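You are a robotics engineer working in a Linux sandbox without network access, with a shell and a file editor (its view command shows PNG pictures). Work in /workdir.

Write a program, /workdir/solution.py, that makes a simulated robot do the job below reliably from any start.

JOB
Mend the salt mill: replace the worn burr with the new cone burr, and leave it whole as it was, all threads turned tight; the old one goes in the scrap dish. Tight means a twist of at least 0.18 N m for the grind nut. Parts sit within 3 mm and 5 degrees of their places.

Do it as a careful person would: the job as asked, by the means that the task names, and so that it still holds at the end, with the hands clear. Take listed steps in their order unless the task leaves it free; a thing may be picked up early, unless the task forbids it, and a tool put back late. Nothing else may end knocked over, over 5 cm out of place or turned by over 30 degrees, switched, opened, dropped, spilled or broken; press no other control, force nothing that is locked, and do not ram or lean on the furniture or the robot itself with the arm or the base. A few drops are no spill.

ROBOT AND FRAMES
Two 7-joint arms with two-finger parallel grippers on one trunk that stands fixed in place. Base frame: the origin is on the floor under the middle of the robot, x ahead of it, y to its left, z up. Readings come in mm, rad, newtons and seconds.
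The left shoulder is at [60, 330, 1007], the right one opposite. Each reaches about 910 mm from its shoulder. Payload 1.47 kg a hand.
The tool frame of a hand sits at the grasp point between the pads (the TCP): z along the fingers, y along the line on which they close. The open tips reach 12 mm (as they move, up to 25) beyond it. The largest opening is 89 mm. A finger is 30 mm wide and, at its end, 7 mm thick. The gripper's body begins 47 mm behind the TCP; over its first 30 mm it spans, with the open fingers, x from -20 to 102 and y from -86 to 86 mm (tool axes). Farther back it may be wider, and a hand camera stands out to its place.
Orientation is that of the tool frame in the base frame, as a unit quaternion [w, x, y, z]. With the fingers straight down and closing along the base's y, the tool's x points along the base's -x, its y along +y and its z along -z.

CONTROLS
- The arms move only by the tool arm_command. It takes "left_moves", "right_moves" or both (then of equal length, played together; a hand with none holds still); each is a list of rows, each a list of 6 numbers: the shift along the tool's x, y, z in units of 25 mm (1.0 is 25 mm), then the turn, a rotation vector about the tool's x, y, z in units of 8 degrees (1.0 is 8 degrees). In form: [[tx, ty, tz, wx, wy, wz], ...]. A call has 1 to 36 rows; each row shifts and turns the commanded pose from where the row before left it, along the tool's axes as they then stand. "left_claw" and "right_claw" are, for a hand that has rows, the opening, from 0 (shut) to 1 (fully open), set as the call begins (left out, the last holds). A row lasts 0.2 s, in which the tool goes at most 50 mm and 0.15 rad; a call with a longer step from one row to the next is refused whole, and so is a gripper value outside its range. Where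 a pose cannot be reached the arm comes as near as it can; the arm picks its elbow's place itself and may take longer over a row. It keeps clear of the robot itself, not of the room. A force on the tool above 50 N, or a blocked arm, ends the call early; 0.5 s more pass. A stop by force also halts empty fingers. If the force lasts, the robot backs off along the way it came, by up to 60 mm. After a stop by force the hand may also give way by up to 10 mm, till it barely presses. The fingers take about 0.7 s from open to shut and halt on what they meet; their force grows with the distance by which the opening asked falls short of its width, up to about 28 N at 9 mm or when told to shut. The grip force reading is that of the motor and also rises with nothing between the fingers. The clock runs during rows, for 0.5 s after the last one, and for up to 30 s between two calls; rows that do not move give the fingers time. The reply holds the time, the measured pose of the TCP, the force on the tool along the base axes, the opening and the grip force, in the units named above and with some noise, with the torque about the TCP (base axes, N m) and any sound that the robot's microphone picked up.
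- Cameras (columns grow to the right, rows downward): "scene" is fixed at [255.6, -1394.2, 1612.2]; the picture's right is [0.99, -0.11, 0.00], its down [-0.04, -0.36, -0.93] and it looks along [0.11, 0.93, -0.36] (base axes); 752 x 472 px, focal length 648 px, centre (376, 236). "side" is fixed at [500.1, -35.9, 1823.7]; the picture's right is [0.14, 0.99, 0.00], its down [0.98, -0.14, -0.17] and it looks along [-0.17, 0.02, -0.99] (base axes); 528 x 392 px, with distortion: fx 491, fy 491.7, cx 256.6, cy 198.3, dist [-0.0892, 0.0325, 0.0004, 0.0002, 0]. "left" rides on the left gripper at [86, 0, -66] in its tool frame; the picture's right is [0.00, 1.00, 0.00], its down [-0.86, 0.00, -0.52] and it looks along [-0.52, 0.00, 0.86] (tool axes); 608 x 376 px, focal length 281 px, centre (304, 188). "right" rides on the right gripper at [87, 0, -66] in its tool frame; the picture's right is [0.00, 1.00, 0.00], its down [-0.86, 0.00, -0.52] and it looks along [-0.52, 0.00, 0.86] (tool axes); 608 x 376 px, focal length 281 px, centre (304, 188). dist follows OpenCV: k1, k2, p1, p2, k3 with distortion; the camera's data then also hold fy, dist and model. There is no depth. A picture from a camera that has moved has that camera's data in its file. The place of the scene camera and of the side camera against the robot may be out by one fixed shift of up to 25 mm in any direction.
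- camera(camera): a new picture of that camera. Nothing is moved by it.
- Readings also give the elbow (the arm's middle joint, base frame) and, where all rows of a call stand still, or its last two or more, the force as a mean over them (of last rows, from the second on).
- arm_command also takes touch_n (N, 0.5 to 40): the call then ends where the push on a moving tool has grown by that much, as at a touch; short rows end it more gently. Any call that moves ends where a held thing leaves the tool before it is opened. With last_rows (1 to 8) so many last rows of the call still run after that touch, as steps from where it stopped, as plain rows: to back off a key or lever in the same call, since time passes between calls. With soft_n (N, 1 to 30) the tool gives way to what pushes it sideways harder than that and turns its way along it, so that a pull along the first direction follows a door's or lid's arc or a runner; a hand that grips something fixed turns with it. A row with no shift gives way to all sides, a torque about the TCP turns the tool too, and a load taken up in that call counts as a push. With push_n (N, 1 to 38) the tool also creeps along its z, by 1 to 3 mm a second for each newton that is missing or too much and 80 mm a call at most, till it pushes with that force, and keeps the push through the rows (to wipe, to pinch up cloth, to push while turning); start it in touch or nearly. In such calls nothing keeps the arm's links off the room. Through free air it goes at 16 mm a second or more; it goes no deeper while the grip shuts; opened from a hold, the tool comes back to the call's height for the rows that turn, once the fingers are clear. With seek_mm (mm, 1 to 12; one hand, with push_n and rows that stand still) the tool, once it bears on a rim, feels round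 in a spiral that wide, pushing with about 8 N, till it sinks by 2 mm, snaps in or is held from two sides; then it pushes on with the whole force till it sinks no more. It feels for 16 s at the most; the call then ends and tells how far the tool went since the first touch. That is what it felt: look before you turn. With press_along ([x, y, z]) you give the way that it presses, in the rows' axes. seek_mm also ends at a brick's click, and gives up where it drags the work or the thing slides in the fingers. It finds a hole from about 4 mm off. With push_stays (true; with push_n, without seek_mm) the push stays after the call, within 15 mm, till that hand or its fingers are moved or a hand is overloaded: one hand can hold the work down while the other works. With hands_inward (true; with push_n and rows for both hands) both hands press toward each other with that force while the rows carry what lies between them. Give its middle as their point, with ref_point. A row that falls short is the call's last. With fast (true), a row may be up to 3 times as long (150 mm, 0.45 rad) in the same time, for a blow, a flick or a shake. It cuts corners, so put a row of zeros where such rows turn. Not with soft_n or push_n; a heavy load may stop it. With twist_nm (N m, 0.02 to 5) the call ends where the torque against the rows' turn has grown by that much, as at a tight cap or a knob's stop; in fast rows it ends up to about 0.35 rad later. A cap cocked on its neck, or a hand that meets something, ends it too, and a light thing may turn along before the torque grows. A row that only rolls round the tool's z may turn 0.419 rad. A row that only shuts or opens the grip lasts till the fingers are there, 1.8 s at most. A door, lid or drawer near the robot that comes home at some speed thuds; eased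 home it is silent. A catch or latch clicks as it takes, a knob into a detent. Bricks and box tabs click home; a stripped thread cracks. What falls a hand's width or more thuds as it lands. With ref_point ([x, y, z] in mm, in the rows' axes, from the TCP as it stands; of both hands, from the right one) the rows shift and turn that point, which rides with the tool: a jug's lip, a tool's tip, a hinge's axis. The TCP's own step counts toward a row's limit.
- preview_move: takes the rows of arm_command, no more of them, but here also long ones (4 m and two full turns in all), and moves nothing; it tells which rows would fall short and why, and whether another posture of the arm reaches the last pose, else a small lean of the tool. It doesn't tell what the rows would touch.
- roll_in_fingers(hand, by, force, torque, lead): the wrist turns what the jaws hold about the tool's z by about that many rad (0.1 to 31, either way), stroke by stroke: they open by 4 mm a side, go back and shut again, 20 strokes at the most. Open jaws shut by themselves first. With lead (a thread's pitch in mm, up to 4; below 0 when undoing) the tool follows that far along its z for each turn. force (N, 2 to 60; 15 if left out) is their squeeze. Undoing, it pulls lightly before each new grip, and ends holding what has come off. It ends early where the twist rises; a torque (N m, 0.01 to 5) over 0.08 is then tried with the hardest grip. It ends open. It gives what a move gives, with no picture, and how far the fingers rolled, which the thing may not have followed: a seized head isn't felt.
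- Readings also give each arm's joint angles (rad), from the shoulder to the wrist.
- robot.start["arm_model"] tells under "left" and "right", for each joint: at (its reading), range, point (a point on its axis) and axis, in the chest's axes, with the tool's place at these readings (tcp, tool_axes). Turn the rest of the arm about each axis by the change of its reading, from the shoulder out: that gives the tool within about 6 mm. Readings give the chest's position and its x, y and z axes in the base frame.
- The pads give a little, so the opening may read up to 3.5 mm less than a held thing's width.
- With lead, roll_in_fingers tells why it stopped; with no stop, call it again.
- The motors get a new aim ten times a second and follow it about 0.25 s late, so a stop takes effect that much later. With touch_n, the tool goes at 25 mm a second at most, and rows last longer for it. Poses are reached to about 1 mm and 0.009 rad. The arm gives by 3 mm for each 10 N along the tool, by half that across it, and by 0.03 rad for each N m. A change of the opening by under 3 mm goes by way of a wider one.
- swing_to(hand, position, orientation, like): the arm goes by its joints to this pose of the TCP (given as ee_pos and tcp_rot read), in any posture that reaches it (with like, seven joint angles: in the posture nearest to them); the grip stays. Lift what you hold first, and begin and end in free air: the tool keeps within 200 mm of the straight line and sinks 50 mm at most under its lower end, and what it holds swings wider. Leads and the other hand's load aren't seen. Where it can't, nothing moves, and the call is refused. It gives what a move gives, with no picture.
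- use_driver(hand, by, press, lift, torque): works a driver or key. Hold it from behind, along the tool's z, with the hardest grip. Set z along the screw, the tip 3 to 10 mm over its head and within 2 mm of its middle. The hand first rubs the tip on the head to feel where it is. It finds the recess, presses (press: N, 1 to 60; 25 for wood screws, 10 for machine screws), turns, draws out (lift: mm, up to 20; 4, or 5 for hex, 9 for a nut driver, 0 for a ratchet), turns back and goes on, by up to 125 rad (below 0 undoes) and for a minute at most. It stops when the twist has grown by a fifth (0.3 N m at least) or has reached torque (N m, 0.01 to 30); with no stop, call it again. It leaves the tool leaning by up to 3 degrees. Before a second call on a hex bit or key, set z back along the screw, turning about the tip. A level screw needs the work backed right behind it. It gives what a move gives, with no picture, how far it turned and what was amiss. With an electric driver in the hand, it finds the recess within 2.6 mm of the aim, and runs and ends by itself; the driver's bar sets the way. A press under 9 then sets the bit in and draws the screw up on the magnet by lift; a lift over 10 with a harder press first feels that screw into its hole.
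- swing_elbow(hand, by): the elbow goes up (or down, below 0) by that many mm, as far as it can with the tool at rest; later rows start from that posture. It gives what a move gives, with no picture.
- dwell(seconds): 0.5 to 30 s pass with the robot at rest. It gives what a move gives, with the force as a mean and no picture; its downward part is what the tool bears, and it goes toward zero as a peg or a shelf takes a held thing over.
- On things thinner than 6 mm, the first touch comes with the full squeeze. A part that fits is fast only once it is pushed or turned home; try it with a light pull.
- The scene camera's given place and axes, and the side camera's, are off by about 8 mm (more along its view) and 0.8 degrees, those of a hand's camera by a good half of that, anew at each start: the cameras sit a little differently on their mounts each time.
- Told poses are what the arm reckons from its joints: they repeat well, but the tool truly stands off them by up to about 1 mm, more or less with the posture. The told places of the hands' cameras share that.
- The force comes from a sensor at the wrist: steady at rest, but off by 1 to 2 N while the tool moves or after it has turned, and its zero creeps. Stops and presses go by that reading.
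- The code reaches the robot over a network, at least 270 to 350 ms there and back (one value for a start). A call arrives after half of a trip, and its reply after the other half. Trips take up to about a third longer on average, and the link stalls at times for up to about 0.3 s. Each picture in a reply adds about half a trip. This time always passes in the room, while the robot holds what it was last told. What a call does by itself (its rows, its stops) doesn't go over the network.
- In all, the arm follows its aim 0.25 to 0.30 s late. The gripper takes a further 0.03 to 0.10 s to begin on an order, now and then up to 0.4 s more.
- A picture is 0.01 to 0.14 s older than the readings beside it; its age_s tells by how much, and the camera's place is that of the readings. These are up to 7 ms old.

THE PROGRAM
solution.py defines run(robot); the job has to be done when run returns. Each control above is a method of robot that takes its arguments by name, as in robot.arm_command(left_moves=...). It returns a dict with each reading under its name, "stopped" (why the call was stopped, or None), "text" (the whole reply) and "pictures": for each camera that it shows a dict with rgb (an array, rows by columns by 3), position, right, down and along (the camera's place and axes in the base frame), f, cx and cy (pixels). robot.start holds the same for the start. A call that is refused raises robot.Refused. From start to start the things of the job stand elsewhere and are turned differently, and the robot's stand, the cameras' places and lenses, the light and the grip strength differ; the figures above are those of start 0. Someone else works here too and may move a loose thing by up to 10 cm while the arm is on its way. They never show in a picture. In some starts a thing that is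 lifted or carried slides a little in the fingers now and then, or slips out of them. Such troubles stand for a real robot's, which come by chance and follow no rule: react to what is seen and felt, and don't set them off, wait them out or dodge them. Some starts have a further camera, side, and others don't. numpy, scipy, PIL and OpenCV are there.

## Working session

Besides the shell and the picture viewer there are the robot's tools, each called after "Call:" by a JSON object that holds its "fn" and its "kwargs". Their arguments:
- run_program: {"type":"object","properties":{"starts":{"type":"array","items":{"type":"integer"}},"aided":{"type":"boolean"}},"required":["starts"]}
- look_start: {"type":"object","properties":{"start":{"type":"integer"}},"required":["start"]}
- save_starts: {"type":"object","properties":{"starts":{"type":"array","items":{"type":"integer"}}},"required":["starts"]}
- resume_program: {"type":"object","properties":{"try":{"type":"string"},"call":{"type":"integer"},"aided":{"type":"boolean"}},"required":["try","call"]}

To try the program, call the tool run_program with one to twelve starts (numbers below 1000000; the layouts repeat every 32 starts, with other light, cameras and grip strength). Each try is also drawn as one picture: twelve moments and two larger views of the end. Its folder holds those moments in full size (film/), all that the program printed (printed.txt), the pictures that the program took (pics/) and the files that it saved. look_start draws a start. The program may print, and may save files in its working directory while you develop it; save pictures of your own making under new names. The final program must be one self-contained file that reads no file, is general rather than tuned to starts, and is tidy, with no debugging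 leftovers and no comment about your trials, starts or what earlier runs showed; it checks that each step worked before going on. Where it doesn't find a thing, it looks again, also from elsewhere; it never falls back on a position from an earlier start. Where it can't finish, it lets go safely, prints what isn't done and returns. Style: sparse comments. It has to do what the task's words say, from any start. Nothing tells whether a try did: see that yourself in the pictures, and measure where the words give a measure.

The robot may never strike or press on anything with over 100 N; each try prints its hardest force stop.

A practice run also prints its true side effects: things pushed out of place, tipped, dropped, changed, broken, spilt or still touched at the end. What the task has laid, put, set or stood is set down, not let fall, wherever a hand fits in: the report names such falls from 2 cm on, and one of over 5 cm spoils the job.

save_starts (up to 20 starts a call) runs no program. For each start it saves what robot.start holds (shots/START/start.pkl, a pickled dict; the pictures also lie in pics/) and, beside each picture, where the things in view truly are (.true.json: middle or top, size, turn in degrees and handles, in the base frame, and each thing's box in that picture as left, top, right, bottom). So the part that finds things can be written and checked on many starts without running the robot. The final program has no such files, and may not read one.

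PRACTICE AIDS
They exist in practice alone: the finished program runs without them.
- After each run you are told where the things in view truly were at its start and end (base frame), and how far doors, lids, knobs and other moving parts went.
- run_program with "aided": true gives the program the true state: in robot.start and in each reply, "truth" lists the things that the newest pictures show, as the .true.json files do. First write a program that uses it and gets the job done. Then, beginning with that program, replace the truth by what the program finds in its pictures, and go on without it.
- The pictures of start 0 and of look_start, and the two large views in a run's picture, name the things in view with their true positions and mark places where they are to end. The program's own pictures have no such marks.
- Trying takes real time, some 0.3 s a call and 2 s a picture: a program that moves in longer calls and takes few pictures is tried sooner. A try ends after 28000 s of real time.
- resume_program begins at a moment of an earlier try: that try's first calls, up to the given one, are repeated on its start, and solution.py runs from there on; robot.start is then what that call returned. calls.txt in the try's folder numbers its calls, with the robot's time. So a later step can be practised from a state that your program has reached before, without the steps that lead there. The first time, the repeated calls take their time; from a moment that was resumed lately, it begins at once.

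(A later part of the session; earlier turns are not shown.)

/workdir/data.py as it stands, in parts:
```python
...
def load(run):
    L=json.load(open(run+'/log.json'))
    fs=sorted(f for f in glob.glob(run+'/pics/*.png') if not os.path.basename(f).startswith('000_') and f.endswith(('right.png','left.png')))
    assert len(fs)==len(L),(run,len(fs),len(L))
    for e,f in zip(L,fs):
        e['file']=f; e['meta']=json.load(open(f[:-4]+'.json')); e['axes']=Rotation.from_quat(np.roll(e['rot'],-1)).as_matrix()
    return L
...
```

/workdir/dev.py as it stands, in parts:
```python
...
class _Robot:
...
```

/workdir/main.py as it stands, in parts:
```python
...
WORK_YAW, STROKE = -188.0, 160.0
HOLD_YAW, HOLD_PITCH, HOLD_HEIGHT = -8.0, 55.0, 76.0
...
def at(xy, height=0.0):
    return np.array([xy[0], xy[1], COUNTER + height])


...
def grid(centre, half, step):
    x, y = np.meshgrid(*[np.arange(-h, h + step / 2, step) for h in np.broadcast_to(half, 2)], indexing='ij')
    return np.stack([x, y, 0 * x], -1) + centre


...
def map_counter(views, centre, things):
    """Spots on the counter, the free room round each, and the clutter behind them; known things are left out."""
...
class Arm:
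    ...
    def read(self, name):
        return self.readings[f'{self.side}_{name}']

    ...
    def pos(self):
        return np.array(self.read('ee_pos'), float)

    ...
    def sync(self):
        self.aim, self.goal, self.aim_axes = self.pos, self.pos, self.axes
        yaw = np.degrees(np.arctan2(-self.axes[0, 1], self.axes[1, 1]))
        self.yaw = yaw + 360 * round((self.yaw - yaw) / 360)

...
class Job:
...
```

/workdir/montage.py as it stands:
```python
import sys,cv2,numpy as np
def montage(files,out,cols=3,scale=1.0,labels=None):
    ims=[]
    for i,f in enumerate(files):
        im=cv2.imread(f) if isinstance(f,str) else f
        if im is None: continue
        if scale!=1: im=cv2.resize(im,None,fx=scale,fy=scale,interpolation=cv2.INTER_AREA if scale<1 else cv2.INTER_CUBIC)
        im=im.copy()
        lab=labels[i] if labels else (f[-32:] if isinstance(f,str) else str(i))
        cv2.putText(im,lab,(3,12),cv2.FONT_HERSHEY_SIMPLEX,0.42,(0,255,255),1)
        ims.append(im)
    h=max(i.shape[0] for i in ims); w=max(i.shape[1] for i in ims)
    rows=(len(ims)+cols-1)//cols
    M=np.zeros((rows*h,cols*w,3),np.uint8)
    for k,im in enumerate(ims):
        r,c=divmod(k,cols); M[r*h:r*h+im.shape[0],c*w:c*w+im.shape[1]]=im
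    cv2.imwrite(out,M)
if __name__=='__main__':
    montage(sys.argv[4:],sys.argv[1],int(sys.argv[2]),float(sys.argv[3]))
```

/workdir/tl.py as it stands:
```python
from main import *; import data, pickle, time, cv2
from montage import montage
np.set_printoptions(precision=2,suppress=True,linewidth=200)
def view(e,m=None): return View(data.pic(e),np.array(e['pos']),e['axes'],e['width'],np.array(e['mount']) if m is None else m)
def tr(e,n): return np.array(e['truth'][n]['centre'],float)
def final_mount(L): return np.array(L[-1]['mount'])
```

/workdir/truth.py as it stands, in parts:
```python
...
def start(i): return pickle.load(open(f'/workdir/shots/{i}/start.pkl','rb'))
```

Call:
{"fn": "run_program", "kwargs": {"starts": [14,15,17,18,19,20,21,22,23,24,25,26], "aided": true}}

```text
start 14: the program ran to its end; ended at 841 s after 476 calls; force stops 0; side effects: sm cap is still touched; picture: runs/024_start14/film.png
truly, at the start (base frame, mm): salt mill middle [607.0, -246.0, 962.0], turned -121.0 degrees; cone burr middle [720.0, -55.0, 903.0], turned -43.0 degrees; mill cap middle [607.0, -246.0, 1020.0], turned -121.0 degrees; scrap top [608.0, -33.0, 894.0], turned 24.0 degrees; scrap dish middle [608.0, -33.0, 900.0], turned 24.0 degrees
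truly, at the end (base frame, mm): salt mill middle [608.0, -243.0, 962.0], turned -122.0 degrees; cone burr middle [609.0, -243.0, 1008.0], turned -51.0 degrees; grind nut middle [608.0, -243.0, 1028.0], turned -135.0 degrees; mill cap middle [584.0, -512.0, 958.0], turned -176.0 degrees; worn burr middle [606.0, -32.0, 907.0], turned -125.0 degrees; scrap top [608.0, -33.0, 894.0], turned 24.0 degrees; cutlery drawer middle [751.0, -473.0, 750.0], slid to 0.0 (shut 0.0, open 420.0); cereal bowl middle [840.0, -430.0, 921.0], turned -90.0 degrees; kitchen scale middle [890.0, -240.0, 899.0], turned -90.0 degrees; cloth drawer middle [741.0, -473.0, 542.0], slid to 0.0 (shut 0.0, open 420.0)
truly, parts that move: kitchen scale tare button slides from 0 (shut) to 2 (open) mm: -0 at the start, -0 to -0 on the way, -0 at the end; kettle switch turns from 0 (shut) to 14 (open) degrees: 0 at the start, 0 to 0 on the way, 0 at the end; kettle lid turns from 0 (shut) to 82 (open) degrees: -0 at the start, -0 to -0 on the way, -0 at the end; cutlery drawer slides from 0 (shut) to 420 (open) mm: 0 at the start, 0 to 0 on the way, 0 at the end; cloth drawer slides from 0 (shut) to 420 (open) mm: 0 at the start, 0 to 0 on the way, 0 at the end; store cupboard door turns from 0 (shut) to 100 (open) degrees: 0 at the start, 0 to 0 on the way, 0 at the end
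Stopped: the cap would not go onto the mill. Not done: put the cap back.
The hands could not be taken clear: there is no room to put the cap down.

start 15: the program ran to its end; ended at 626 s after 324 calls; force stops 0; side effects: none; picture: runs/024_start15/film.png
truly, at the start (base frame, mm): salt mill middle [517.0, -112.0, 962.0], turned -58.0 degrees; cone burr middle [571.0, -31.0, 903.0], turned -68.0 degrees; mill cap middle [517.0, -112.0, 1020.0], turned -58.0 degrees; scrap top [512.0, 167.0, 894.0], turned -65.0 degrees; scrap dish middle [512.0, 167.0, 900.0], turned -65.0 degrees
truly, at the end (base frame, mm): salt mill middle [517.0, -113.0, 962.0], turned -59.0 degrees; cone burr middle [517.0, -113.0, 1008.0], turned -108.0 degrees; mill cap middle [517.0, -113.0, 1020.0], turned -61.0 degrees; worn burr middle [510.0, 166.0, 907.0], turned -62.0 degrees; scrap top [512.0, 167.0, 894.0], turned -65.0 degrees; scrap dish middle [512.0, 167.0, 900.0], turned -65.0 degrees; cereal bowl middle [740.0, -330.0, 921.0], turned -90.0 degrees; kitchen scale tare button middle [704.0, -195.0, 909.0], slid to -0.0 (shut 0.0, open 2.0)
truly, parts that move: kettle switch turns from 0 (shut) to 14 (open) degrees: 0 at the start, 0 to 0 on the way, 0 at the end; kettle lid turns from 0 (shut) to 82 (open) degrees: -0 at the start, -0 to -0 on the way, -0 at the end; kitchen scale tare button slides from 0 (shut) to 2 (open) mm: -0 at the start, -0 to -0 on the way, -0 at the end; cutlery drawer slides from 0 (shut) to 420 (open) mm: 0 at the start, 0 to 0 on the way, 0 at the end; cloth drawer slides from 0 (shut) to 420 (open) mm: 0 at the start, 0 to 0 on the way, 0 at the end; store cupboard door turns from 0 (shut) to 100 (open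) degrees: 0 at the start, 0 to 0 on the way, 0 at the end
The mill is mended.

start 17: the program ran to its end; ended at 725 s after 383 calls; force stops 0; side effects: none; picture: runs/024_start17/film.png
truly, at the start (base frame, mm): salt mill middle [609.0, -82.0, 962.0], turned -136.0 degrees; cone burr middle [681.0, -208.0, 903.0], turned -97.0 degrees; mill cap middle [609.0, -82.0, 1020.0], turned -136.0 degrees; scrap top [558.0, 93.0, 894.0], turned -128.0 degrees; scrap dish middle [558.0, 93.0, 900.0], turned -128.0 degrees
truly, at the end (base frame, mm): salt mill middle [629.0, 16.0, 918.0], turned 168.0 degrees; cone burr middle [637.0, 61.0, 917.0], turned -9.0 degrees; grind nut middle [641.0, 80.0, 917.0], turned 165.0 degrees; mill cap middle [174.0, 52.0, 73.0], turned 129.0 degrees; worn burr middle [557.0, 93.0, 907.0], turned -137.0 degrees; scrap top [558.0, 95.0, 894.0], turned -127.0 degrees; scrap dish middle [558.0, 95.0, 900.0], turned -127.0 degrees
truly, parts that move: kettle switch turns from 0 (shut) to 14 (open) degrees: 0 at the start, 0 to 0 on the way, 0 at the end; kitchen scale tare button slides from 0 (shut) to 2 (open) mm: -0 at the start, -0 to -0 on the way, -0 at the end; kettle lid turns from 0 (shut) to 82 (open) degrees: -0 at the start, -0 to -0 on the way, -0 at the end; cutlery drawer slides from 0 (shut) to 420 (open) mm: 0 at the start, 0 to 0 on the way, 0 at the end; cloth drawer slides from 0 (shut) to 420 (open) mm: 0 at the start, 0 to 0 on the way, 0 at the end; store cupboard door turns from 0 (shut) to 100 (open) degrees: 0 at the start, 0 to 0 on the way, 0 at the end
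Stopped: the right arm was stopped on its way. Not done: put the cap back.

start 18: the program ran to its end; ended at 395 s after 208 calls; force stops 0; side effects: none; picture: runs/024_start18/film.png
truly, at the start (base frame, mm): salt mill middle [499.0, -78.0, 962.0], turned -121.0 degrees; cone burr middle [616.0, -58.0, 903.0], turned -142.0 degrees; mill cap middle [499.0, -78.0, 1020.0], turned -121.0 degrees; scrap top [503.0, 96.0, 894.0], turned -114.0 degrees; scrap dish middle [503.0, 96.0, 900.0], turned -114.0 degrees; teaspoon middle [670.0, 50.0, 897.0], turned -90.0 degrees
truly, at the end (base frame, mm): salt mill middle [499.0, -78.0, 962.0], turned -121.0 degrees; cone burr middle [499.0, -77.0, 1008.0], turned -145.0 degrees; grind nut middle [580.0, -300.0, 897.0], turned -121.0 degrees; mill cap middle [510.0, -230.0, 915.0], turned -121.0 degrees; worn burr middle [502.0, 95.0, 907.0], turned -119.0 degrees; scrap top [503.0, 96.0, 894.0], turned -114.0 degrees; kitchen scale tare button middle [704.0, -245.0, 909.0], slid to -0.0 (shut 0.0, open 2.0); scrap dish middle [503.0, 96.0, 900.0], turned -114.0 degrees; cereal bowl middle [740.0, -380.0, 921.0], turned -90.0 degrees
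truly, parts that move: kettle switch turns from 0 (shut) to 14 (open) degrees: 0 at the start, 0 to 0 on the way, 0 at the end; kettle lid turns from 0 (shut) to 82 (open) degrees: -0 at the start, -0 to -0 on the way, -0 at the end; kitchen scale tare button slides from 0 (shut) to 2 (open) mm: -0 at the start, -0 to -0 on the way, -0 at the end; cutlery drawer slides from 0 (shut) to 420 (open) mm: 0 at the start, 0 to 0 on the way, 0 at the end; cloth drawer slides from 0 (shut) to 420 (open) mm: 0 at the start, 0 to 0 on the way, 0 at the end; store cupboard door turns from 0 (shut) to 100 (open) degrees: 0 at the start, 0 to 0 on the way, 0 at the end
Stopped: the new burr does not sit properly on the mill. Not done: fit the new burr; set the grind nut on; tighten the grind nut; put the cap back.

start 19: the program ran to its end; ended at 509 s after 279 calls; force stops 0; side effects: none; picture: runs/024_start19/film.png
truly, at the start (base frame, mm): salt mill middle [576.0, -21.0, 962.0], turned -98.0 degrees; cone burr middle [693.0, 72.0, 903.0], turned 6.0 degrees; mill cap middle [576.0, -21.0, 1020.0], turned -98.0 degrees; scrap top [581.0, 148.0, 894.0], turned -177.0 degrees; scrap dish middle [581.0, 148.0, 900.0], turned -177.0 degrees
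truly, at the end (base frame, mm): salt mill middle [576.0, -21.0, 962.0], turned -98.0 degrees; cone burr middle [576.0, -21.0, 1008.0], turned -4.0 degrees; grind nut middle [576.0, -22.0, 1028.0], turned -172.0 degrees; mill cap middle [609.0, -180.0, 915.0], turned -87.0 degrees; worn burr middle [583.0, 149.0, 907.0], turned -87.0 degrees; scrap top [581.0, 148.0, 894.0], turned -177.0 degrees; scrap dish middle [581.0, 148.0, 900.0], turned -177.0 degrees
truly, parts that move: kitchen scale tare button slides from 0 (shut) to 2 (open) mm: -0 at the start, -0 to -0 on the way, -0 at the end; kettle switch turns from 0 (shut) to 14 (open) degrees: 0 at the start, 0 to 0 on the way, 0 at the end; kettle lid turns from 0 (shut) to 82 (open) degrees: -0 at the start, -0 to -0 on the way, -0 at the end; cutlery drawer slides from 0 (shut) to 420 (open) mm: 0 at the start, 0 to 0 on the way, 0 at the end; cloth drawer slides from 0 (shut) to 420 (open) mm: 0 at the start, 0 to 0 on the way, 0 at the end; store cupboard door turns from 0 (shut) to 100 (open) degrees: 0 at the start, 0 to 0 on the way, 0 at the end
Stopped: the grind nut could not be gripped on the mill. Not done: set the grind nut on; tighten the grind nut; put the cap back.

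start 20: the program ran to its end; ended at 687 s after 358 calls; force stops 0; side effects: none; picture: runs/024_start20/film.png
truly, at the start (base frame, mm): salt mill middle [457.0, -51.0, 962.0], turned -120.0 degrees; cone burr middle [476.0, 47.0, 903.0], turned 63.0 degrees; mill cap middle [457.0, -51.0, 1020.0], turned -120.0 degrees; scrap top [463.0, 140.0, 894.0], turned -84.0 degrees; scrap dish middle [463.0, 140.0, 900.0], turned -84.0 degrees
truly, at the end (base frame, mm): salt mill middle [456.0, -55.0, 962.0], turned -121.0 degrees; cone burr middle [457.0, -55.0, 1008.0], turned -48.0 degrees; grind nut middle [456.0, -55.0, 1028.0], turned -82.0 degrees; mill cap middle [460.0, -210.0, 915.0], turned -120.0 degrees; worn burr middle [462.0, 141.0, 907.0], turned -123.0 degrees; scrap top [463.0, 140.0, 894.0], turned -84.0 degrees; scrap dish middle [463.0, 140.0, 900.0], turned -84.0 degrees; kitchen scale tare button middle [654.0, -245.0, 909.0], slid to -0.0 (shut 0.0, open 2.0); cereal bowl middle [690.0, -380.0, 921.0], turned -90.0 degrees
truly, parts that move: kettle switch turns from 0 (shut) to 14 (open) degrees: 0 at the start, 0 to 0 on the way, 0 at the end; kettle lid turns from 0 (shut) to 82 (open) degrees: -0 at the start, -0 to -0 on the way, -0 at the end; kitchen scale tare button slides from 0 (shut) to 2 (open) mm: -0 at the start, -0 to -0 on the way, -0 at the end; cutlery drawer slides from 0 (shut) to 420 (open) mm: 0 at the start, 0 to 0 on the way, 0 at the end; store cupboard door turns from 0 (shut) to 100 (open) degrees: 0 at the start, 0 to 0 on the way, 0 at the end; cloth drawer slides from 0 (shut) to 420 (open) mm: 0 at the start, 0 to 0 on the way, 0 at the end
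Stopped: the grind nut is not screwed right down. Not done: tighten the grind nut; put the cap back.

start 21: the program ran to its end; ended at 633 s after 316 calls; force stops 0; side effects: none; picture: runs/024_start21/film.png
truly, at the start (base frame, mm): salt mill middle [494.0, -196.0, 962.0], turned -64.0 degrees; cone burr middle [601.0, -184.0, 903.0], turned 58.0 degrees; mill cap middle [494.0, -196.0, 1020.0], turned -64.0 degrees; scrap top [556.0, -36.0, 894.0], turned 10.0 degrees; scrap dish middle [556.0, -36.0, 900.0], turned 10.0 degrees; teaspoon middle [670.0, -50.0, 897.0], turned -90.0 degrees; kettle lid middle [861.0, -35.0, 1105.0], turned to -0.0 degrees (shut 0.0, open 82.0); kettle switch middle [763.0, -87.0, 928.0], turned to 0.0 degrees (shut 0.0, open 14.0)
truly, at the end (base frame, mm): salt mill middle [492.0, -199.0, 962.0], turned -65.0 degrees; cone burr middle [492.0, -199.0, 1008.0], turned -88.0 degrees; mill cap middle [492.0, -199.0, 1020.0], turned -64.0 degrees; worn burr middle [556.0, -35.0, 907.0], turned -59.0 degrees; scrap top [556.0, -36.0, 894.0], turned 10.0 degrees; kitchen scale tare button middle [704.0, -345.0, 909.0], slid to -0.0 (shut 0.0, open 2.0); cereal bowl middle [740.0, -480.0, 921.0], turned -90.0 degrees; scrap dish middle [556.0, -36.0, 900.0], turned 10.0 degrees
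truly, parts that move: kettle lid turns from 0 (shut) to 82 (open) degrees: -0 at the start, -0 to -0 on the way, -0 at the end; kettle switch turns from 0 (shut) to 14 (open) degrees: 0 at the start, 0 to 0 on the way, 0 at the end; kitchen scale tare button slides from 0 (shut) to 2 (open) mm: -0 at the start, -0 to -0 on the way, -0 at the end
The mill is mended.

start 22: the program ran to its end; ended at 705 s after 368 calls; force stops 0; side effects: none; picture: runs/024_start22/film.png
truly, at the start (base frame, mm): salt mill middle [559.0, -58.0, 962.0], turned -66.0 degrees; cone burr middle [714.0, -146.0, 903.0], turned -30.0 degrees; mill cap middle [559.0, -58.0, 1020.0], turned -66.0 degrees; scrap top [677.0, -8.0, 894.0], turned -81.0 degrees
truly, at the end (base frame, mm): salt mill middle [558.0, -60.0, 962.0], turned -65.0 degrees; cone burr middle [559.0, -60.0, 1008.0], turned -136.0 degrees; mill cap middle [558.0, -60.0, 1020.0], turned -65.0 degrees; worn burr middle [679.0, -6.0, 907.0], turned -70.0 degrees; scrap top [677.0, -8.0, 894.0], turned -81.0 degrees
truly, parts that move: kitchen scale tare button slides from 0 (shut) to 2 (open) mm: -0 at the start, -0 to -0 on the way, -0 at the end; kettle switch turns from 0 (shut) to 14 (open) degrees: 0 at the start, 0 to 0 on the way, 0 at the end; kettle lid turns from 0 (shut) to 82 (open) degrees: -0 at the start, -0 to -0 on the way, -0 at the end; cutlery drawer slides from 0 (shut) to 420 (open) mm: 0 at the start, 0 to 0 on the way, 0 at the end; cloth drawer slides from 0 (shut) to 420 (open) mm: 0 at the start, 0 to 0 on the way, 0 at the end; store cupboard door turns from 0 (shut) to 100 (open) degrees: 0 at the start, 0 to 0 on the way, 0 at the end
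The mill is mended.

start 23: the program ran to its end; ended at 465 s after 257 calls; force stops 0; side effects: none; picture: runs/024_start23/film.png
truly, at the start (base frame, mm): salt mill middle [522.0, -34.0, 962.0], turned -146.0 degrees; cone burr middle [630.0, -144.0, 903.0], turned -163.0 degrees; mill cap middle [522.0, -34.0, 1020.0], turned -146.0 degrees; scrap top [549.0, 98.0, 894.0], turned -71.0 degrees; scrap dish middle [549.0, 98.0, 900.0], turned -71.0 degrees
truly, at the end (base frame, mm): salt mill middle [522.0, -33.0, 962.0], turned -145.0 degrees; cone burr middle [522.0, -34.0, 1008.0], turned 172.0 degrees; grind nut middle [715.0, -171.0, 904.0], turned -46.0 degrees; mill cap middle [560.0, -211.0, 915.0], turned -146.0 degrees; worn burr middle [549.0, 100.0, 907.0], turned -146.0 degrees; scrap top [549.0, 98.0, 894.0], turned -71.0 degrees; scrap dish middle [549.0, 98.0, 900.0], turned -71.0 degrees
truly, parts that move: kettle switch turns from 0 (shut) to 14 (open) degrees: 0 at the start, 0 to 0 on the way, 0 at the end; kitchen scale tare button slides from 0 (shut) to 2 (open) mm: -0 at the start, -0 to -0 on the way, -0 at the end; kettle lid turns from 0 (shut) to 82 (open) degrees: -0 at the start, -0 to -0 on the way, -0 at the end; store cupboard door turns from 0 (shut) to 100 (open) degrees: 0 at the start, 0 to 0 on the way, 0 at the end; cutlery drawer slides from 0 (shut) to 420 (open) mm: 0 at the start, 0 to 0 on the way, 0 at the end; cloth drawer slides from 0 (shut) to 420 (open) mm: 0 at the start, 0 to 0 on the way, 0 at the end
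Stopped: the grind nut could not be gripped on the mill. Not done: set the grind nut on; tighten the grind nut; put the cap back.

start 24: the program ran to its end; ended at 605 s after 325 calls; force stops 0; side effects: none; picture: runs/024_start24/film.png
truly, at the start (base frame, mm): salt mill middle [614.0, -238.0, 962.0], turned -166.0 degrees; cone burr middle [516.0, -172.0, 903.0], turned -97.0 degrees; mill cap middle [614.0, -238.0, 1020.0], turned -166.0 degrees; scrap top [506.0, -12.0, 894.0], turned 133.0 degrees; scrap dish middle [506.0, -12.0, 900.0], turned 133.0 degrees; teaspoon middle [670.0, -50.0, 897.0], turned -90.0 degrees; kettle lid middle [861.0, -35.0, 1105.0], turned to -0.0 degrees (shut 0.0, open 82.0); kettle switch middle [763.0, -87.0, 928.0], turned to 0.0 degrees (shut 0.0, open 14.0)
truly, at the end (base frame, mm): salt mill middle [613.0, -237.0, 962.0], turned -166.0 degrees; cone burr middle [613.0, -237.0, 1008.0], turned -115.0 degrees; mill cap middle [613.0, -237.0, 1020.0], turned -164.0 degrees; worn burr middle [505.0, -12.0, 907.0], turned -162.0 degrees; scrap top [506.0, -12.0, 894.0], turned 133.0 degrees; kitchen scale tare button middle [704.0, -345.0, 909.0], slid to -0.0 (shut 0.0, open 2.0); cereal bowl middle [740.0, -480.0, 921.0], turned -90.0 degrees; scrap dish middle [506.0, -12.0, 900.0], turned 133.0 degrees
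truly, parts that move: kettle lid turns from 0 (shut) to 82 (open) degrees: -0 at the start, -0 to -0 on the way, -0 at the end; kettle switch turns from 0 (shut) to 14 (open) degrees: 0 at the start, 0 to 0 on the way, 0 at the end; kitchen scale tare button slides from 0 (shut) to 2 (open) mm: -0 at the start, -0 to -0 on the way, -0 at the end
The mill is mended.

start 25: the program ran to its end; ended at 620 s after 327 calls; force stops 0; side effects: none; picture: runs/024_start25/film.png
truly, at the start (base frame, mm): salt mill middle [521.0, -122.0, 962.0], turned -41.0 degrees; cone burr middle [514.0, 19.0, 903.0], turned -148.0 degrees; mill cap middle [521.0, -122.0, 1020.0], turned -41.0 degrees; scrap top [532.0, 121.0, 894.0], turned 89.0 degrees; scrap dish middle [532.0, 121.0, 900.0], turned 89.0 degrees; teaspoon middle [670.0, 100.0, 897.0], turned -90.0 degrees
truly, at the end (base frame, mm): salt mill middle [520.0, -124.0, 962.0], turned -42.0 degrees; cone burr middle [520.0, -124.0, 1008.0], turned 129.0 degrees; mill cap middle [520.0, -124.0, 1020.0], turned -43.0 degrees; worn burr middle [533.0, 121.0, 907.0], turned -40.0 degrees; scrap top [532.0, 121.0, 894.0], turned 89.0 degrees; scrap dish middle [532.0, 121.0, 900.0], turned 89.0 degrees; cereal bowl middle [740.0, -330.0, 921.0], turned -90.0 degrees; kitchen scale tare button middle [704.0, -195.0, 909.0], slid to -0.0 (shut 0.0, open 2.0)
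truly, parts that move: kettle switch turns from 0 (shut) to 14 (open) degrees: 0 at the start, 0 to 0 on the way, 0 at the end; kettle lid turns from 0 (shut) to 82 (open) degrees: -0 at the start, -0 to -0 on the way, -0 at the end; kitchen scale tare button slides from 0 (shut) to 2 (open) mm: -0 at the start, -0 to -0 on the way, -0 at the end; cutlery drawer slides from 0 (shut) to 420 (open) mm: 0 at the start, 0 to 0 on the way, 0 at the end; cloth drawer slides from 0 (shut) to 420 (open) mm: 0 at the start, 0 to 0 on the way, 0 at the end; store cupboard door turns from 0 (shut) to 100 (open) degrees: 0 at the start, 0 to 0 on the way, 0 at the end
The mill is mended.

start 26: the program ran to its end; ended at 661 s after 338 calls; force stops 0; side effects: none; picture: runs/024_start26/film.png
truly, at the start (base frame, mm): salt mill middle [543.0, -205.0, 962.0], turned -40.0 degrees; cone burr middle [421.0, -144.0, 903.0], turned 79.0 degrees; mill cap middle [543.0, -205.0, 1020.0], turned -40.0 degrees; scrap top [471.0, 29.0, 894.0], turned -115.0 degrees; scrap dish middle [471.0, 29.0, 900.0], turned -115.0 degrees; kettle lid middle [811.0, -35.0, 1105.0], turned to -0.0 degrees (shut 0.0, open 82.0); teaspoon middle [620.0, -50.0, 897.0], turned -90.0 degrees; kettle switch middle [713.0, -87.0, 928.0], turned to 0.0 degrees (shut 0.0, open 14.0); kettle middle [810.0, -63.0, 1004.0], turned -90.0 degrees; kettle base middle [810.0, -32.0, 901.0], turned -90.0 degrees
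truly, at the end (base frame, mm): salt mill middle [545.0, -202.0, 962.0], turned -40.0 degrees; cone burr middle [545.0, -201.0, 1008.0], turned 89.0 degrees; mill cap middle [545.0, -202.0, 1020.0], turned -43.0 degrees; worn burr middle [470.0, 28.0, 907.0], turned -41.0 degrees; scrap top [471.0, 29.0, 894.0], turned -115.0 degrees; kitchen scale tare button middle [654.0, -345.0, 909.0], slid to -0.0 (shut 0.0, open 2.0); cereal bowl middle [690.0, -480.0, 921.0], turned -90.0 degrees; kitchen scale middle [740.0, -290.0, 899.0], turned -90.0 degrees; teaspoon middle [620.0, -50.0, 897.0], turned -90.0 degrees
truly, parts that move: kettle lid turns from 0 (shut) to 82 (open) degrees: -0 at the start, -0 to -0 on the way, -0 at the end; kettle switch turns from 0 (shut) to 14 (open) degrees: 0 at the start, 0 to 0 on the way, 0 at the end; kitchen scale tare button slides from 0 (shut) to 2 (open) mm: -0 at the start, -0 to -0 on the way, -0 at the end; cutlery drawer slides from 0 (shut) to 420 (open) mm: 0 at the start, 0 to 0 on the way, 0 at the end; cloth drawer slides from 0 (shut) to 420 (open) mm: 0 at the start, 0 to 0 on the way, 0 at the end; store cupboard door turns from 0 (shut) to 100 (open) degrees: 0 at the start, 0 to 0 on the way, 0 at the end
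The mill is mended.
```

```bash
cd /workdir; for s in 17 14; do echo "== $s"; sed -n '/tighten_nut/,$p' runs/024_start$s/dev.txt | cut -c1-170 | head -42; done; for s in 18 19 20 23; do echo "== $s"; tail -12 runs/024_start$s/dev.txt | cut -c1-150; done
```

```text
== 17
[390] STEP tighten_nut call 210
[401]   mill [ 0.2 -0.4] tilt 0
[423]   mill [-0.1  0.1] tilt 0
[423] held 54.9 -8 [0.6, 1.0, -0.1]
[529]   stroke stop 145.2 -204 [-0.04, -0.17, -0.25]
[540] twist 0.38 -166 [608.0, -83.0, 1028.0]
[547]   mill [-0.1  0.3] tilt 0
[547]   height grind nut 145.75 [ 609.  -83. 1035.]
[547] STEP replace_cap call 289
[561]   find cap [-0.5  0.3]
[561]   angles cap [-190.    0.]
[574] picked cap in_hand [  0.3   0.1 -12.1] true [  0.4  -0.8 -12.1]
[576] MOVED salt mill [609.0, -83.0, 962.0] [616.0, -47.0, 966.0] tilt 28
[576] MOVED cone burr [608.0, -83.0, 1008.0] [620.0, -26.0, 1007.0] tilt 28
[579] MOVED salt mill [616.0, -47.0, 966.0] [629.0, 16.0, 918.0] tilt 91
[579] MOVED cone burr [620.0, -26.0, 1007.0] [637.0, 61.0, 917.0] tilt 91
[579] MOVED grind nut [609.0, -83.0, 1028.0] [642.0, 81.0, 917.0] tilt 91
[638] SLID mill cap [-1.1 -0.9 40.2] [-102.1 -345.5  722.5] tilt 109 tcp [586.6, 1.0, 1093.2]
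[638] STOP stopped in row 10 (right hand): the held thing left the tool; the commanded pose is now the measured one
[641] MOVED mill cap [239.0, 26.0, 365.0] [173.0, 54.0, 74.0] tilt 90
[641] heard thud
[645] RECOVER ['new burr', 'grind nut'] {'cap': array([586.6,   1. ])}
[692]   find cap [ 562.4 -600. ]
[692]   angles cap [-177.9   -8. ]
[701]   short right [ 737.3 -547.9  972.1] [ 737.  -558.2  990. ] -178 -8 [-0.171, 0.85, -0.365, 0.808, 0.311, 1.351, -0.471]
[703]   short right [ 737.3 -547.9 1017.1] [ 738.2 -539.4 1000.7] -178 -8 [-0.188, 0.855, -0.332, 0.754, 0.342, 1.415, -0.459]
[710]   find cap [ 609.7 -642.6]
[710]   angles cap [-189.8  -24. ]
[715]   short right [ 786.1 -591.1  972.5] [ 786.9 -597.7  999.8] -190 -24 [-0.171, 0.852, -0.401, 0.904, 0.429, 1.002, -0.363]
[715] STOP stopped in row 2 (right hand): the held thing left the tool; the commanded pose is now the measured one
[724] END {'salt mill': ([629.0, 16.0, 918.0], 168.0, 91), 'mill cap': ([174.0, 52.0, 73.0], 129.0, 90), 'worn burr': ([557.0, 93.0, 907.0], -137.0, 0)}
== 14
[428] STEP tighten_nut call 235
[439]   mill [0.3 1.1] tilt 0
[462]   mill [0.5 1.6] tilt 0
[462] held 55.6 -8 [1.7, -0.2, 4.2]
[570]   stroke stop 145.2 -201 [0.01, -0.03, -0.18]
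[578] twist 0.39 -154 [608.0, -244.0, 1028.0]
[587]   mill [0.6 1.2] tilt 0
[587]   height grind nut 145.5 [ 608. -244. 1035.]
[587] STEP replace_cap call 312
[604]   find cap [-0.4  1.2]
[604]   angles cap [-187.1    0. ]
[614] picked cap in_hand [ -0.2  -0.8 -11.3] true [ -0.6   0.6 -11.3]
[614] STOP stopped in row 7 (right hand): the held thing left the tool; the commanded pose is now the measured one
[622] RECOVER ['new burr', 'grind nut'] {'cap': array([ 608.7, -399. ])}
[625]   find cap [-0.2  0.1]
[625]   angles cap [-247.4   16. ]
[637] picked cap in_hand [ -1.7   0.  -11.2] true [ -2.    1.  -11.1]
[637]   angles cap [-187.2   16. ]
[650]   let go cap -0.0 [0.2, -0.1, 0.3]
[652] parked cap [ 611.  -398.3] [1.  1.7]
[658]   find cap [-1.   1.5]
[658]   angles cap [-187.1    0. ]
[669] picked cap in_hand [  0.2   0.  -11.9] true [ -0.2   1.  -11.9]
[677]   mill [0.4 0.3] tilt 0
[677]   grip cap in_hand [-5.  -0.9 -7.4] true [  0.4   0.9 -12.1]
[677]   cap yaw -197
[681] SLID mill cap [-0.2  0.9 13. ] [-0.5  0.6  5.5] tilt 180 tcp [614.5, -244.6, 1065.5]
[683]   short right [ 613.  -245.  1050.6] [ 614.5 -244.6 1065.5] -197 0 [0.117, 0.279, 0.047, 1.412, -0.021, 1.431, 0.464]
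[683] SLID mill cap [-0.5  0.6  5.5] [-0.6  1.2 -8. ] tilt 180 tcp [613.9, -245.0, 1052.0]
[690]   push 5 from 117.8 to 117.9 [0.4, 0.8, 4.7] true off [3.7 2. ]
[692]   grip cap in_hand [-5.  -0.9 -7.4] true [ -0.5   1.  -34.7]
[692]   cap yaw -260
[704]   push 5 from 117.6 to 117.5 [-1.2, -0.1, 4.3] true off [3.9 0.7]
[705]   grip cap in_hand [-5.  -0.9 -7.4] true [  0.    0.2 -34.3]
[705]   cap yaw -298
[713]   push 5 from 117.5 to 117.4 [-0.7, -0.1, 4.3] true off [5.8 0.3]
[714]   grip cap in_hand [-5.  -0.9 -7.4] true [  0.7  -0.5 -34.6]
[714]   cap yaw -290
[725]   push 5 from 117.5 to 117.5 [-1.2, 0.1, 4.4] true off [5.7 1.1]
[727]   grip cap in_hand [-5.  -0.9 -7.4] true [  0.4   0.3 -34. ]
[727]   cap yaw -295
[735]   push 5 from 117.6 to 117.5 [-0.5, 0.1, 4.4] true off [ 4.1 -0.8]
== 18
[332]   let go new burr 104.9 [0.1, 0.2, -0.1]
[340]   mill [-0.2  0.7] tilt 0
[340]   height new burr None [ 498.  -77. 1021.]
[345]   mill [-0.2  0.7] tilt 0
[356]   let go new burr 105.0 [0.1, 0.1, 0.5]
[365]   mill [-0.1  0.7] tilt 0
[365]   height new burr None [ 499.  -77. 1021.]
[370]   mill [-0.2  0.8] tilt 0
[377]   let go new burr 105.0 [0.1, -0.1, 0.1]
[386]   mill [-0.2  0.8] tilt 0
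[386]   height new burr None [ 499.  -77. 1021.]
[394] END {'salt mill': ([499.0, -78.0, 962.0], -121.0, 0), 'mill cap': ([510.0, -230.0, 915.0], -121.0, 0), 'worn burr': ([502.0, 95.0, 907.0], -119.
== 19
[436] RECOVER ['new burr'] {'cap': array([ 609. , -180.3]), 'grind nut': array([ 649.7, -269.3])}
[440]   find grind nut [-0.4 -1.6]
[440]   angles grind nut [-33.2   0. ]
[458] picked grind nut in_hand [ 0.4 -0.  13.9] true [ 0.5  0.  13.9]
[469]   mill [ 0.1 -0.7] tilt 0
[469]   grip grind nut in_hand [ 0.4 -0.  13.9] true [ 0.  -0.2 13.9]
[478]   push 5 from 133.3 to 130.8 [-0.7, -0.8, 4.6] true off [0. 0.]
[479]   let go grind nut 130.9 [-0.9, -0.9, 1.9]
[487]   mill [ 0.  -1.3] tilt 0
[487]   height grind nut 141.5 [ 576.  -22. 1035.]
[493]   mill [ 0.3 -1. ] tilt 0
[509] END {'salt mill': ([576.0, -21.0, 962.0], -98.0, 0), 'mill cap': ([609.0, -180.0, 915.0], -87.0, 0), 'worn burr': ([583.0, 149.0, 907.0], -87.0,
== 20
[498]   let go grind nut 137.0 [0.0, -0.4, -0.1]
[507]   mill [-0.1  0.4] tilt 0
[507]   height grind nut 151.0 [ 457.  -54. 1041.]
[507] STEP tighten_nut call 271
[519]   mill [0.  0.6] tilt 0
[542]   mill [-0.3 -0.2] tilt 0
[542] held 55.7 -8 [-2.8, 0.5, -0.6]
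[652]   stroke stop 145.2 -200 [0.12, -0.01, -0.1]
[662] twist 0.41 -162 [456.0, -55.0, 1028.0]
[670]   mill [-0.4  0.5] tilt 0
[670]   height grind nut 147.5 [ 456.  -55. 1035.]
[687] END {'salt mill': ([456.0, -55.0, 962.0], -121.0, 0), 'mill cap': ([460.0, -210.0, 915.0], -120.0, 0), 'worn burr': ([462.0, 141.0, 907.0], -123
== 23
[431]   push 6 from 139.7 to 139.7 [-0.7, -0.7, 5.4] true off [5.1 0.3]
[433]   push 6 from 139.7 to 139.7 [-0.5, -0.4, 5.2] true off [5.1 0.3]
[436]   push 6 from 139.7 to 139.7 [-0.9, -0.8, 5.4] true off [ 5.  -0.7]
[438]   push 6 from 139.7 to 139.7 [-0.7, -0.6, 5.4] true off [ 5.  -0.7]
[439]   let go grind nut 139.7 [0.0, 0.7, 1.9]
[439] MOVED grind nut [526.0, -34.0, 1041.0] [671.0, -140.0, 905.0] tilt 90
[439] heard thud
[440] MOVED grind nut [671.0, -140.0, 905.0] [715.0, -171.0, 904.0] tilt 90
[447]   mill [0.1 0.3] tilt 0
[447]   height grind nut None [ 715. -171.  911.]
[453]   mill [-0.1  0.1] tilt 0
[465] END {'salt mill': ([522.0, -33.0, 962.0], -145.0, 0), 'mill cap': ([560.0, -211.0, 915.0], -146.0, 0), 'worn burr': ([549.0, 100.0, 907.0], -146
```

```bash
cd /workdir && echo == 19; awk -F'[][]' '$2>395 && $2<437' runs/024_start19/dev.txt | cut -c1-170; echo == 23; awk -F'[][]' '$2>385 && $2<432' runs/024_start23/dev.txt | cut -c1-170; echo == all;  for s in 14 15 17 18 19 20 21 22 23 24 25 26; do echo "$s: $(grep -h 'SLID\|MOVED\|STOP\|RECOV\|short' runs/024_start$s/dev.txt | head -5 | cut -c1-118 | tr '\n' '|')"; done; python - <<'E'
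from tl import *
ims=[];labs=[]
L=data.load('runs/024_start17'); 
for e in [e for e in L if 555<e['time']<580][:4]: ims.append(cv2.imread(e['file'])); labs.append(f"17 {e['time']} {e['tag']}")
L=data.load('runs/024_start14'); 
for e in [e for e in L if 610<e['time']<680][:9:2]+[e for e in L if 676<e['time']<680][-1:]: ims.append(cv2.imread(e['file'])); labs.append(f"14 {e['time']} {e['tag']}")
montage(ims,'v/m.png',4,0.75,labs)
E
```

```text
== 19
[400]   push 5 from 105.0 to 105.0 [-0.3, -0.4, 4.8] true off [0. 0.]
[401]   let go new burr 105.0 [-0.2, 0.1, 1.1]
[409]   mill [ 0.1 -1. ] tilt 0
[409]   height new burr 132.5 [ 576.  -21. 1021.]
[409] STEP <lambda> call 218
[415]   find grind nut [ 0.3 -1. ]
[415]   angles grind nut [-234.2    0. ]
[428] picked grind nut in_hand [-0.2  0.  14.2] true [-0.2 -0.5 14.2]
[428] STOP stopped in row 7 (right hand): the held thing left the tool; the commanded pose is now the measured one
[436] RECOVER ['new burr'] {'cap': array([ 609. , -180.3]), 'grind nut': array([ 649.7, -269.3])}
== 23
[391]   find grind nut [0.5 1.3]
[391]   angles grind nut [-25.3   0. ]
[407] picked grind nut in_hand [ 0.2  0.1 14.4] true [ 0.2  0.  14.4]
[418]   mill [-0.2  0.2] tilt 0
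[418]   grip grind nut in_hand [-3.5 -0.3 18.4] true [ 0.4 -0.  13.8]
[428]   push 5 from 139.7 to 139.7 [0.2, 0.5, 4.0] true off [4.1 0.4]
[431]   push 6 from 139.7 to 139.7 [-0.7, -0.7, 5.4] true off [5.1 0.3]
== all
14: [355] SLID cone burr [-0.4 -0.1 25.9] [ 1.2  0.5 29.3] tilt 0 tcp [606.7, -243.9, 1086.3]|[614] STOP stopped in row 7 (right hand): the held thing left the tool; the commanded pose is now the measured one|[622] RECOVER ['new burr', 'grind nut'] {'cap': array([ 608.7, -399. ])}|[681] SLID mill cap [-0.2  0.9 13. ] [-0.5  0.6  5.5] tilt 180 tcp [614.5, -244.6, 1065.5]|[683]   short right [ 613.  -245.  1050.6] [ 614.5 -244.6 1065.5] -197 0 [0.117, 0.279, 0.047, 1.412, -0.021, 1.431, 0|
15: 
17: [356] SLID grind nut [ 0.2  0.1 21.1] [ 0.1  0.4 23.5] tilt 0 tcp [608.3, -83.6, 1086.5]|[363] SLID grind nut [ 0.1  0.4 23.5] [ 0.9 -0.4 26.6] tilt 0 tcp [608.9, -83.2, 1085.6]|[576] MOVED salt mill [609.0, -83.0, 962.0] [616.0, -47.0, 966.0] tilt 28|[576] MOVED cone burr [608.0, -83.0, 1008.0] [620.0, -26.0, 1007.0] tilt 28|[579] MOVED salt mill [616.0, -47.0, 966.0] [629.0, 16.0, 918.0] tilt 91|
18: 
19: [107] SLID mill cap [-0.7 -0.5 13.3] [-1.1  0.1 27.4] tilt 0 tcp [610.1, -180.1, 942.4]|[109] SLID mill cap [-1.1  0.1 27.4] [-1.5 -0.1 22.3] tilt 0 tcp [610.5, -180.3, 937.3]|[241] SLID grind nut [ 0.2  0.3 20.9] [-1.6 -0.6 35.9] tilt 0 tcp [650.5, -269.7, 932.9]|[241] STOP stopped in row 9 (right hand): the held thing left the tool; the commanded pose is now the measured one|[259] RECOVER ['worn burr'] {'new burr': array([692.3,  70.6]), 'cap': array([ 609. , -180.3]), 'grind nut': array([ 6|
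20: 
21: 
22: [364] MOVED cone burr [661.0, -370.0, 903.0] [685.0, -414.0, 903.0] tilt 0|
23: [229] SLID grind nut [ 0.2  0.8 21.2] [ 20.3  69.7 188.6] tilt 180 tcp [603.8, -220.1, 1085.7]|[229] STOP stopped in row 11 (right hand): the held thing left the tool; the commanded pose is now the measured one|[244] RECOVER ['worn burr'] {'new burr': array([ 631.2, -143.2]), 'cap': array([ 560.2, -210.1]), 'grind nut': array([|[439] MOVED grind nut [526.0, -34.0, 1041.0] [671.0, -140.0, 905.0] tilt 90|[440] MOVED grind nut [671.0, -140.0, 905.0] [715.0, -171.0, 904.0] tilt 90|
24: 
25: [103] SLID mill cap [-0.1  0.6 13.4] [-0.3  0.6 19.4] tilt 0 tcp [521.4, -122.6, 1085.4]|
26: [316] MOVED cone burr [421.0, -144.0, 903.0] [402.0, -175.0, 903.0] tilt 1|[318] MOVED cone burr [402.0, -175.0, 903.0] [378.0, -213.0, 903.0] tilt 0|
```

View /workdir/v/m.png

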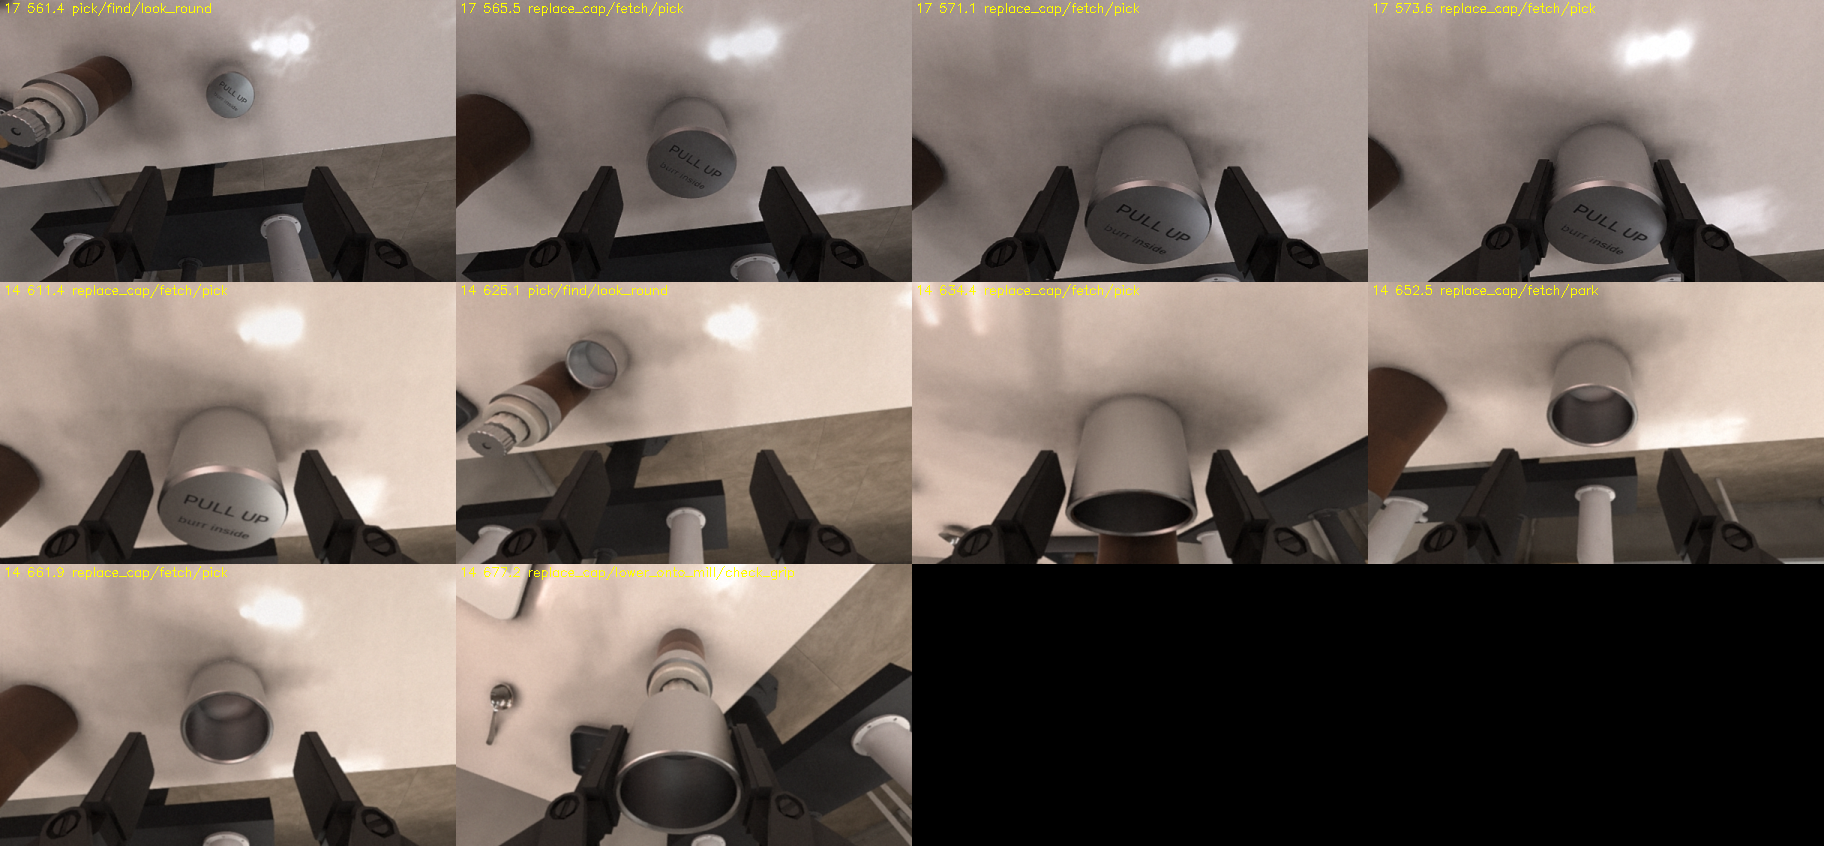

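```bash
cd /workdir
cat > mk.py <<'E'
"""mk.py RUN CALL BODYFILE : solution.py = main + dev + a run() that rebuilds the Job's state and runs the body"""
import sys,json,pickle,re,numpy as np
run,call,body=sys.argv[1],int(sys.argv[2]),open(sys.argv[3]).read()
s=int(run.split('start')[1]); st=pickle.load(open(f'shots/{s%32}/start.pkl','rb'))
L=[e for e in json.load(open(f'runs/{run}/log.json')) if e.get('call',0)<=call]
e=L[-1]; T={k:v['centre'] for k,v in e['truth'].items()}
extra=''
if 'mount' in e and len(L)>9:
    from tl import *
    A=data.load(f'runs/{run}'); m=np.array(e['mount']); V=[view(x,m) for x in A[:9]]; T0={k:v['centre'] for k,v in A[8]['truth'].items()}
    sp,room,cl=map_counter(V,(620,-100),[(*T0['salt mill'][:2],29,155),(*T0['scrap dish'][:2],64,20),(*T0['cone burr'][:2],15,26)])
    import base64,zlib
    extra=f"    import base64,zlib,pickle\n    room,cl=pickle.loads(zlib.decompress(base64.b64decode({base64.b64encode(zlib.compress(pickle.dumps((room.astype(int).tolist(),cl.tolist()))))!r})))\n    j.spots,j.room,j.clutter=grid(at((620,-100)),(350,480),5.0),np.array(room,float),np.array(cl)\n"
src=open('main.py').read()+open('dev.py').read()+f'''
def run(robot):
    robot.start.setdefault('arm_model', {{k: dict(point=v) for k, v in {dict((k,[list(map(float,p)) for p in st['arm_model'][k]['point']]) for k in ('left','right'))!r}.items()}})
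    robot.start.setdefault('chest position', {list(st['chest position'])!r})
    j = Job(_Robot(robot)); h = j.hand
    j.mount[:] = {e.get('mount',[0]*6)!r}; T0 = {T!r}
    j.mill = np.array({e.get('mill') or T['salt mill'][:2]!r}); j.dish = np.array(T0['scrap dish'][:2])
    h.yaw = WORK_YAW; h.sync()
    if j.holder.pos[2] < 1000: j.holder.pitch = HOLD_PITCH; j.holding = True
{extra}'''+''.join('    '+l+'\n' for l in body.split('\n'))
open('solution.py','w').write(src)
E
awk '$2>214 && $2<232' runs/024_start23/calls.txt | tr '\n' ';'; echo; awk '$2>38 && $2<56' runs/017_start6/calls.txt | tr '\n' ';';  echo; awk '$2>88 && $2<110' runs/024_start19/calls.txt | tr '\n' ';'; grep -n "pop\|DROP\|STOP" runs/017_start6/printed.txt | cut -c1-150; sed -n '/remove_nut/,/RECOV/p' runs/024_start23/dev.txt | cut -c1-200; sed -n '/RECOV/,/scrap/p' runs/024_start23/dev.txt | cut -c1-200|head -4
```

```text
107 215.7 s arm_command;108 218.7 s arm_command;109 220.2 s arm_command;110 223.1 s arm_command;111 224.5 s arm_command;112 226.1 s arm_command;113 228.4 s arm_command;114 229.4 s arm_command;
22 38.8 s arm_command;23 39.1 s camera;24 41.4 s arm_command;25 42.9 s arm_command;26 44.9 s arm_command;27 45.2 s camera;28 47.9 s arm_command;29 49.2 s arm_command;30 51.3 s arm_command;31 53.5 s arm_command;32 54.6 s arm_command;33 55.0 s camera;34 55.5 s camera;
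43 89.2 s arm_command;44 89.5 s camera;45 92.0 s arm_command;46 92.4 s camera;47 93.0 s camera;48 94.9 s arm_command;49 96.6 s arm_command;50 98.6 s arm_command;51 100.9 s arm_command;52 102.8 s arm_command;53 104.9 s arm_command;54 106.8 s arm_command;55 109.4 s arm_command;2:  [47.9] heard pop
5:  STOP right stopped in row 6 (right hand): the held thing left the tool; the commanded pose is now the measured one
7:[58] DROPPED {'name': 'mill cap', 'centre': [-742.0, -239.0, 25.0], 'size': [56.0, 56.0, 50.0], 'yaw': -39.0, 'tilt': 0, 'foot_top_z': [0.0, 50.0]} 
[112] STEP remove_nut call 61
[120]   mill [0.5 1. ] tilt 0
[226]   loose True 6.2
[229] SLID grind nut [ 0.2  0.8 21.2] [ 20.3  69.7 188.6] tilt 180 tcp [603.8, -220.1, 1085.7]
[229] heard thud
[229] STOP stopped in row 11 (right hand): the held thing left the tool; the commanded pose is now the measured one
[244] RECOVER ['worn burr'] {'new burr': array([ 631.2, -143.2]), 'cap': array([ 560.2, -210.1]), 'grind nut': array([ 603.8, -220.1])}
[244] RECOVER ['worn burr'] {'new burr': array([ 631.2, -143.2]), 'cap': array([ 560.2, -210.1]), 'grind nut': array([ 603.8, -220.1])}
[244] STEP scrap_worn_burr call 121
```

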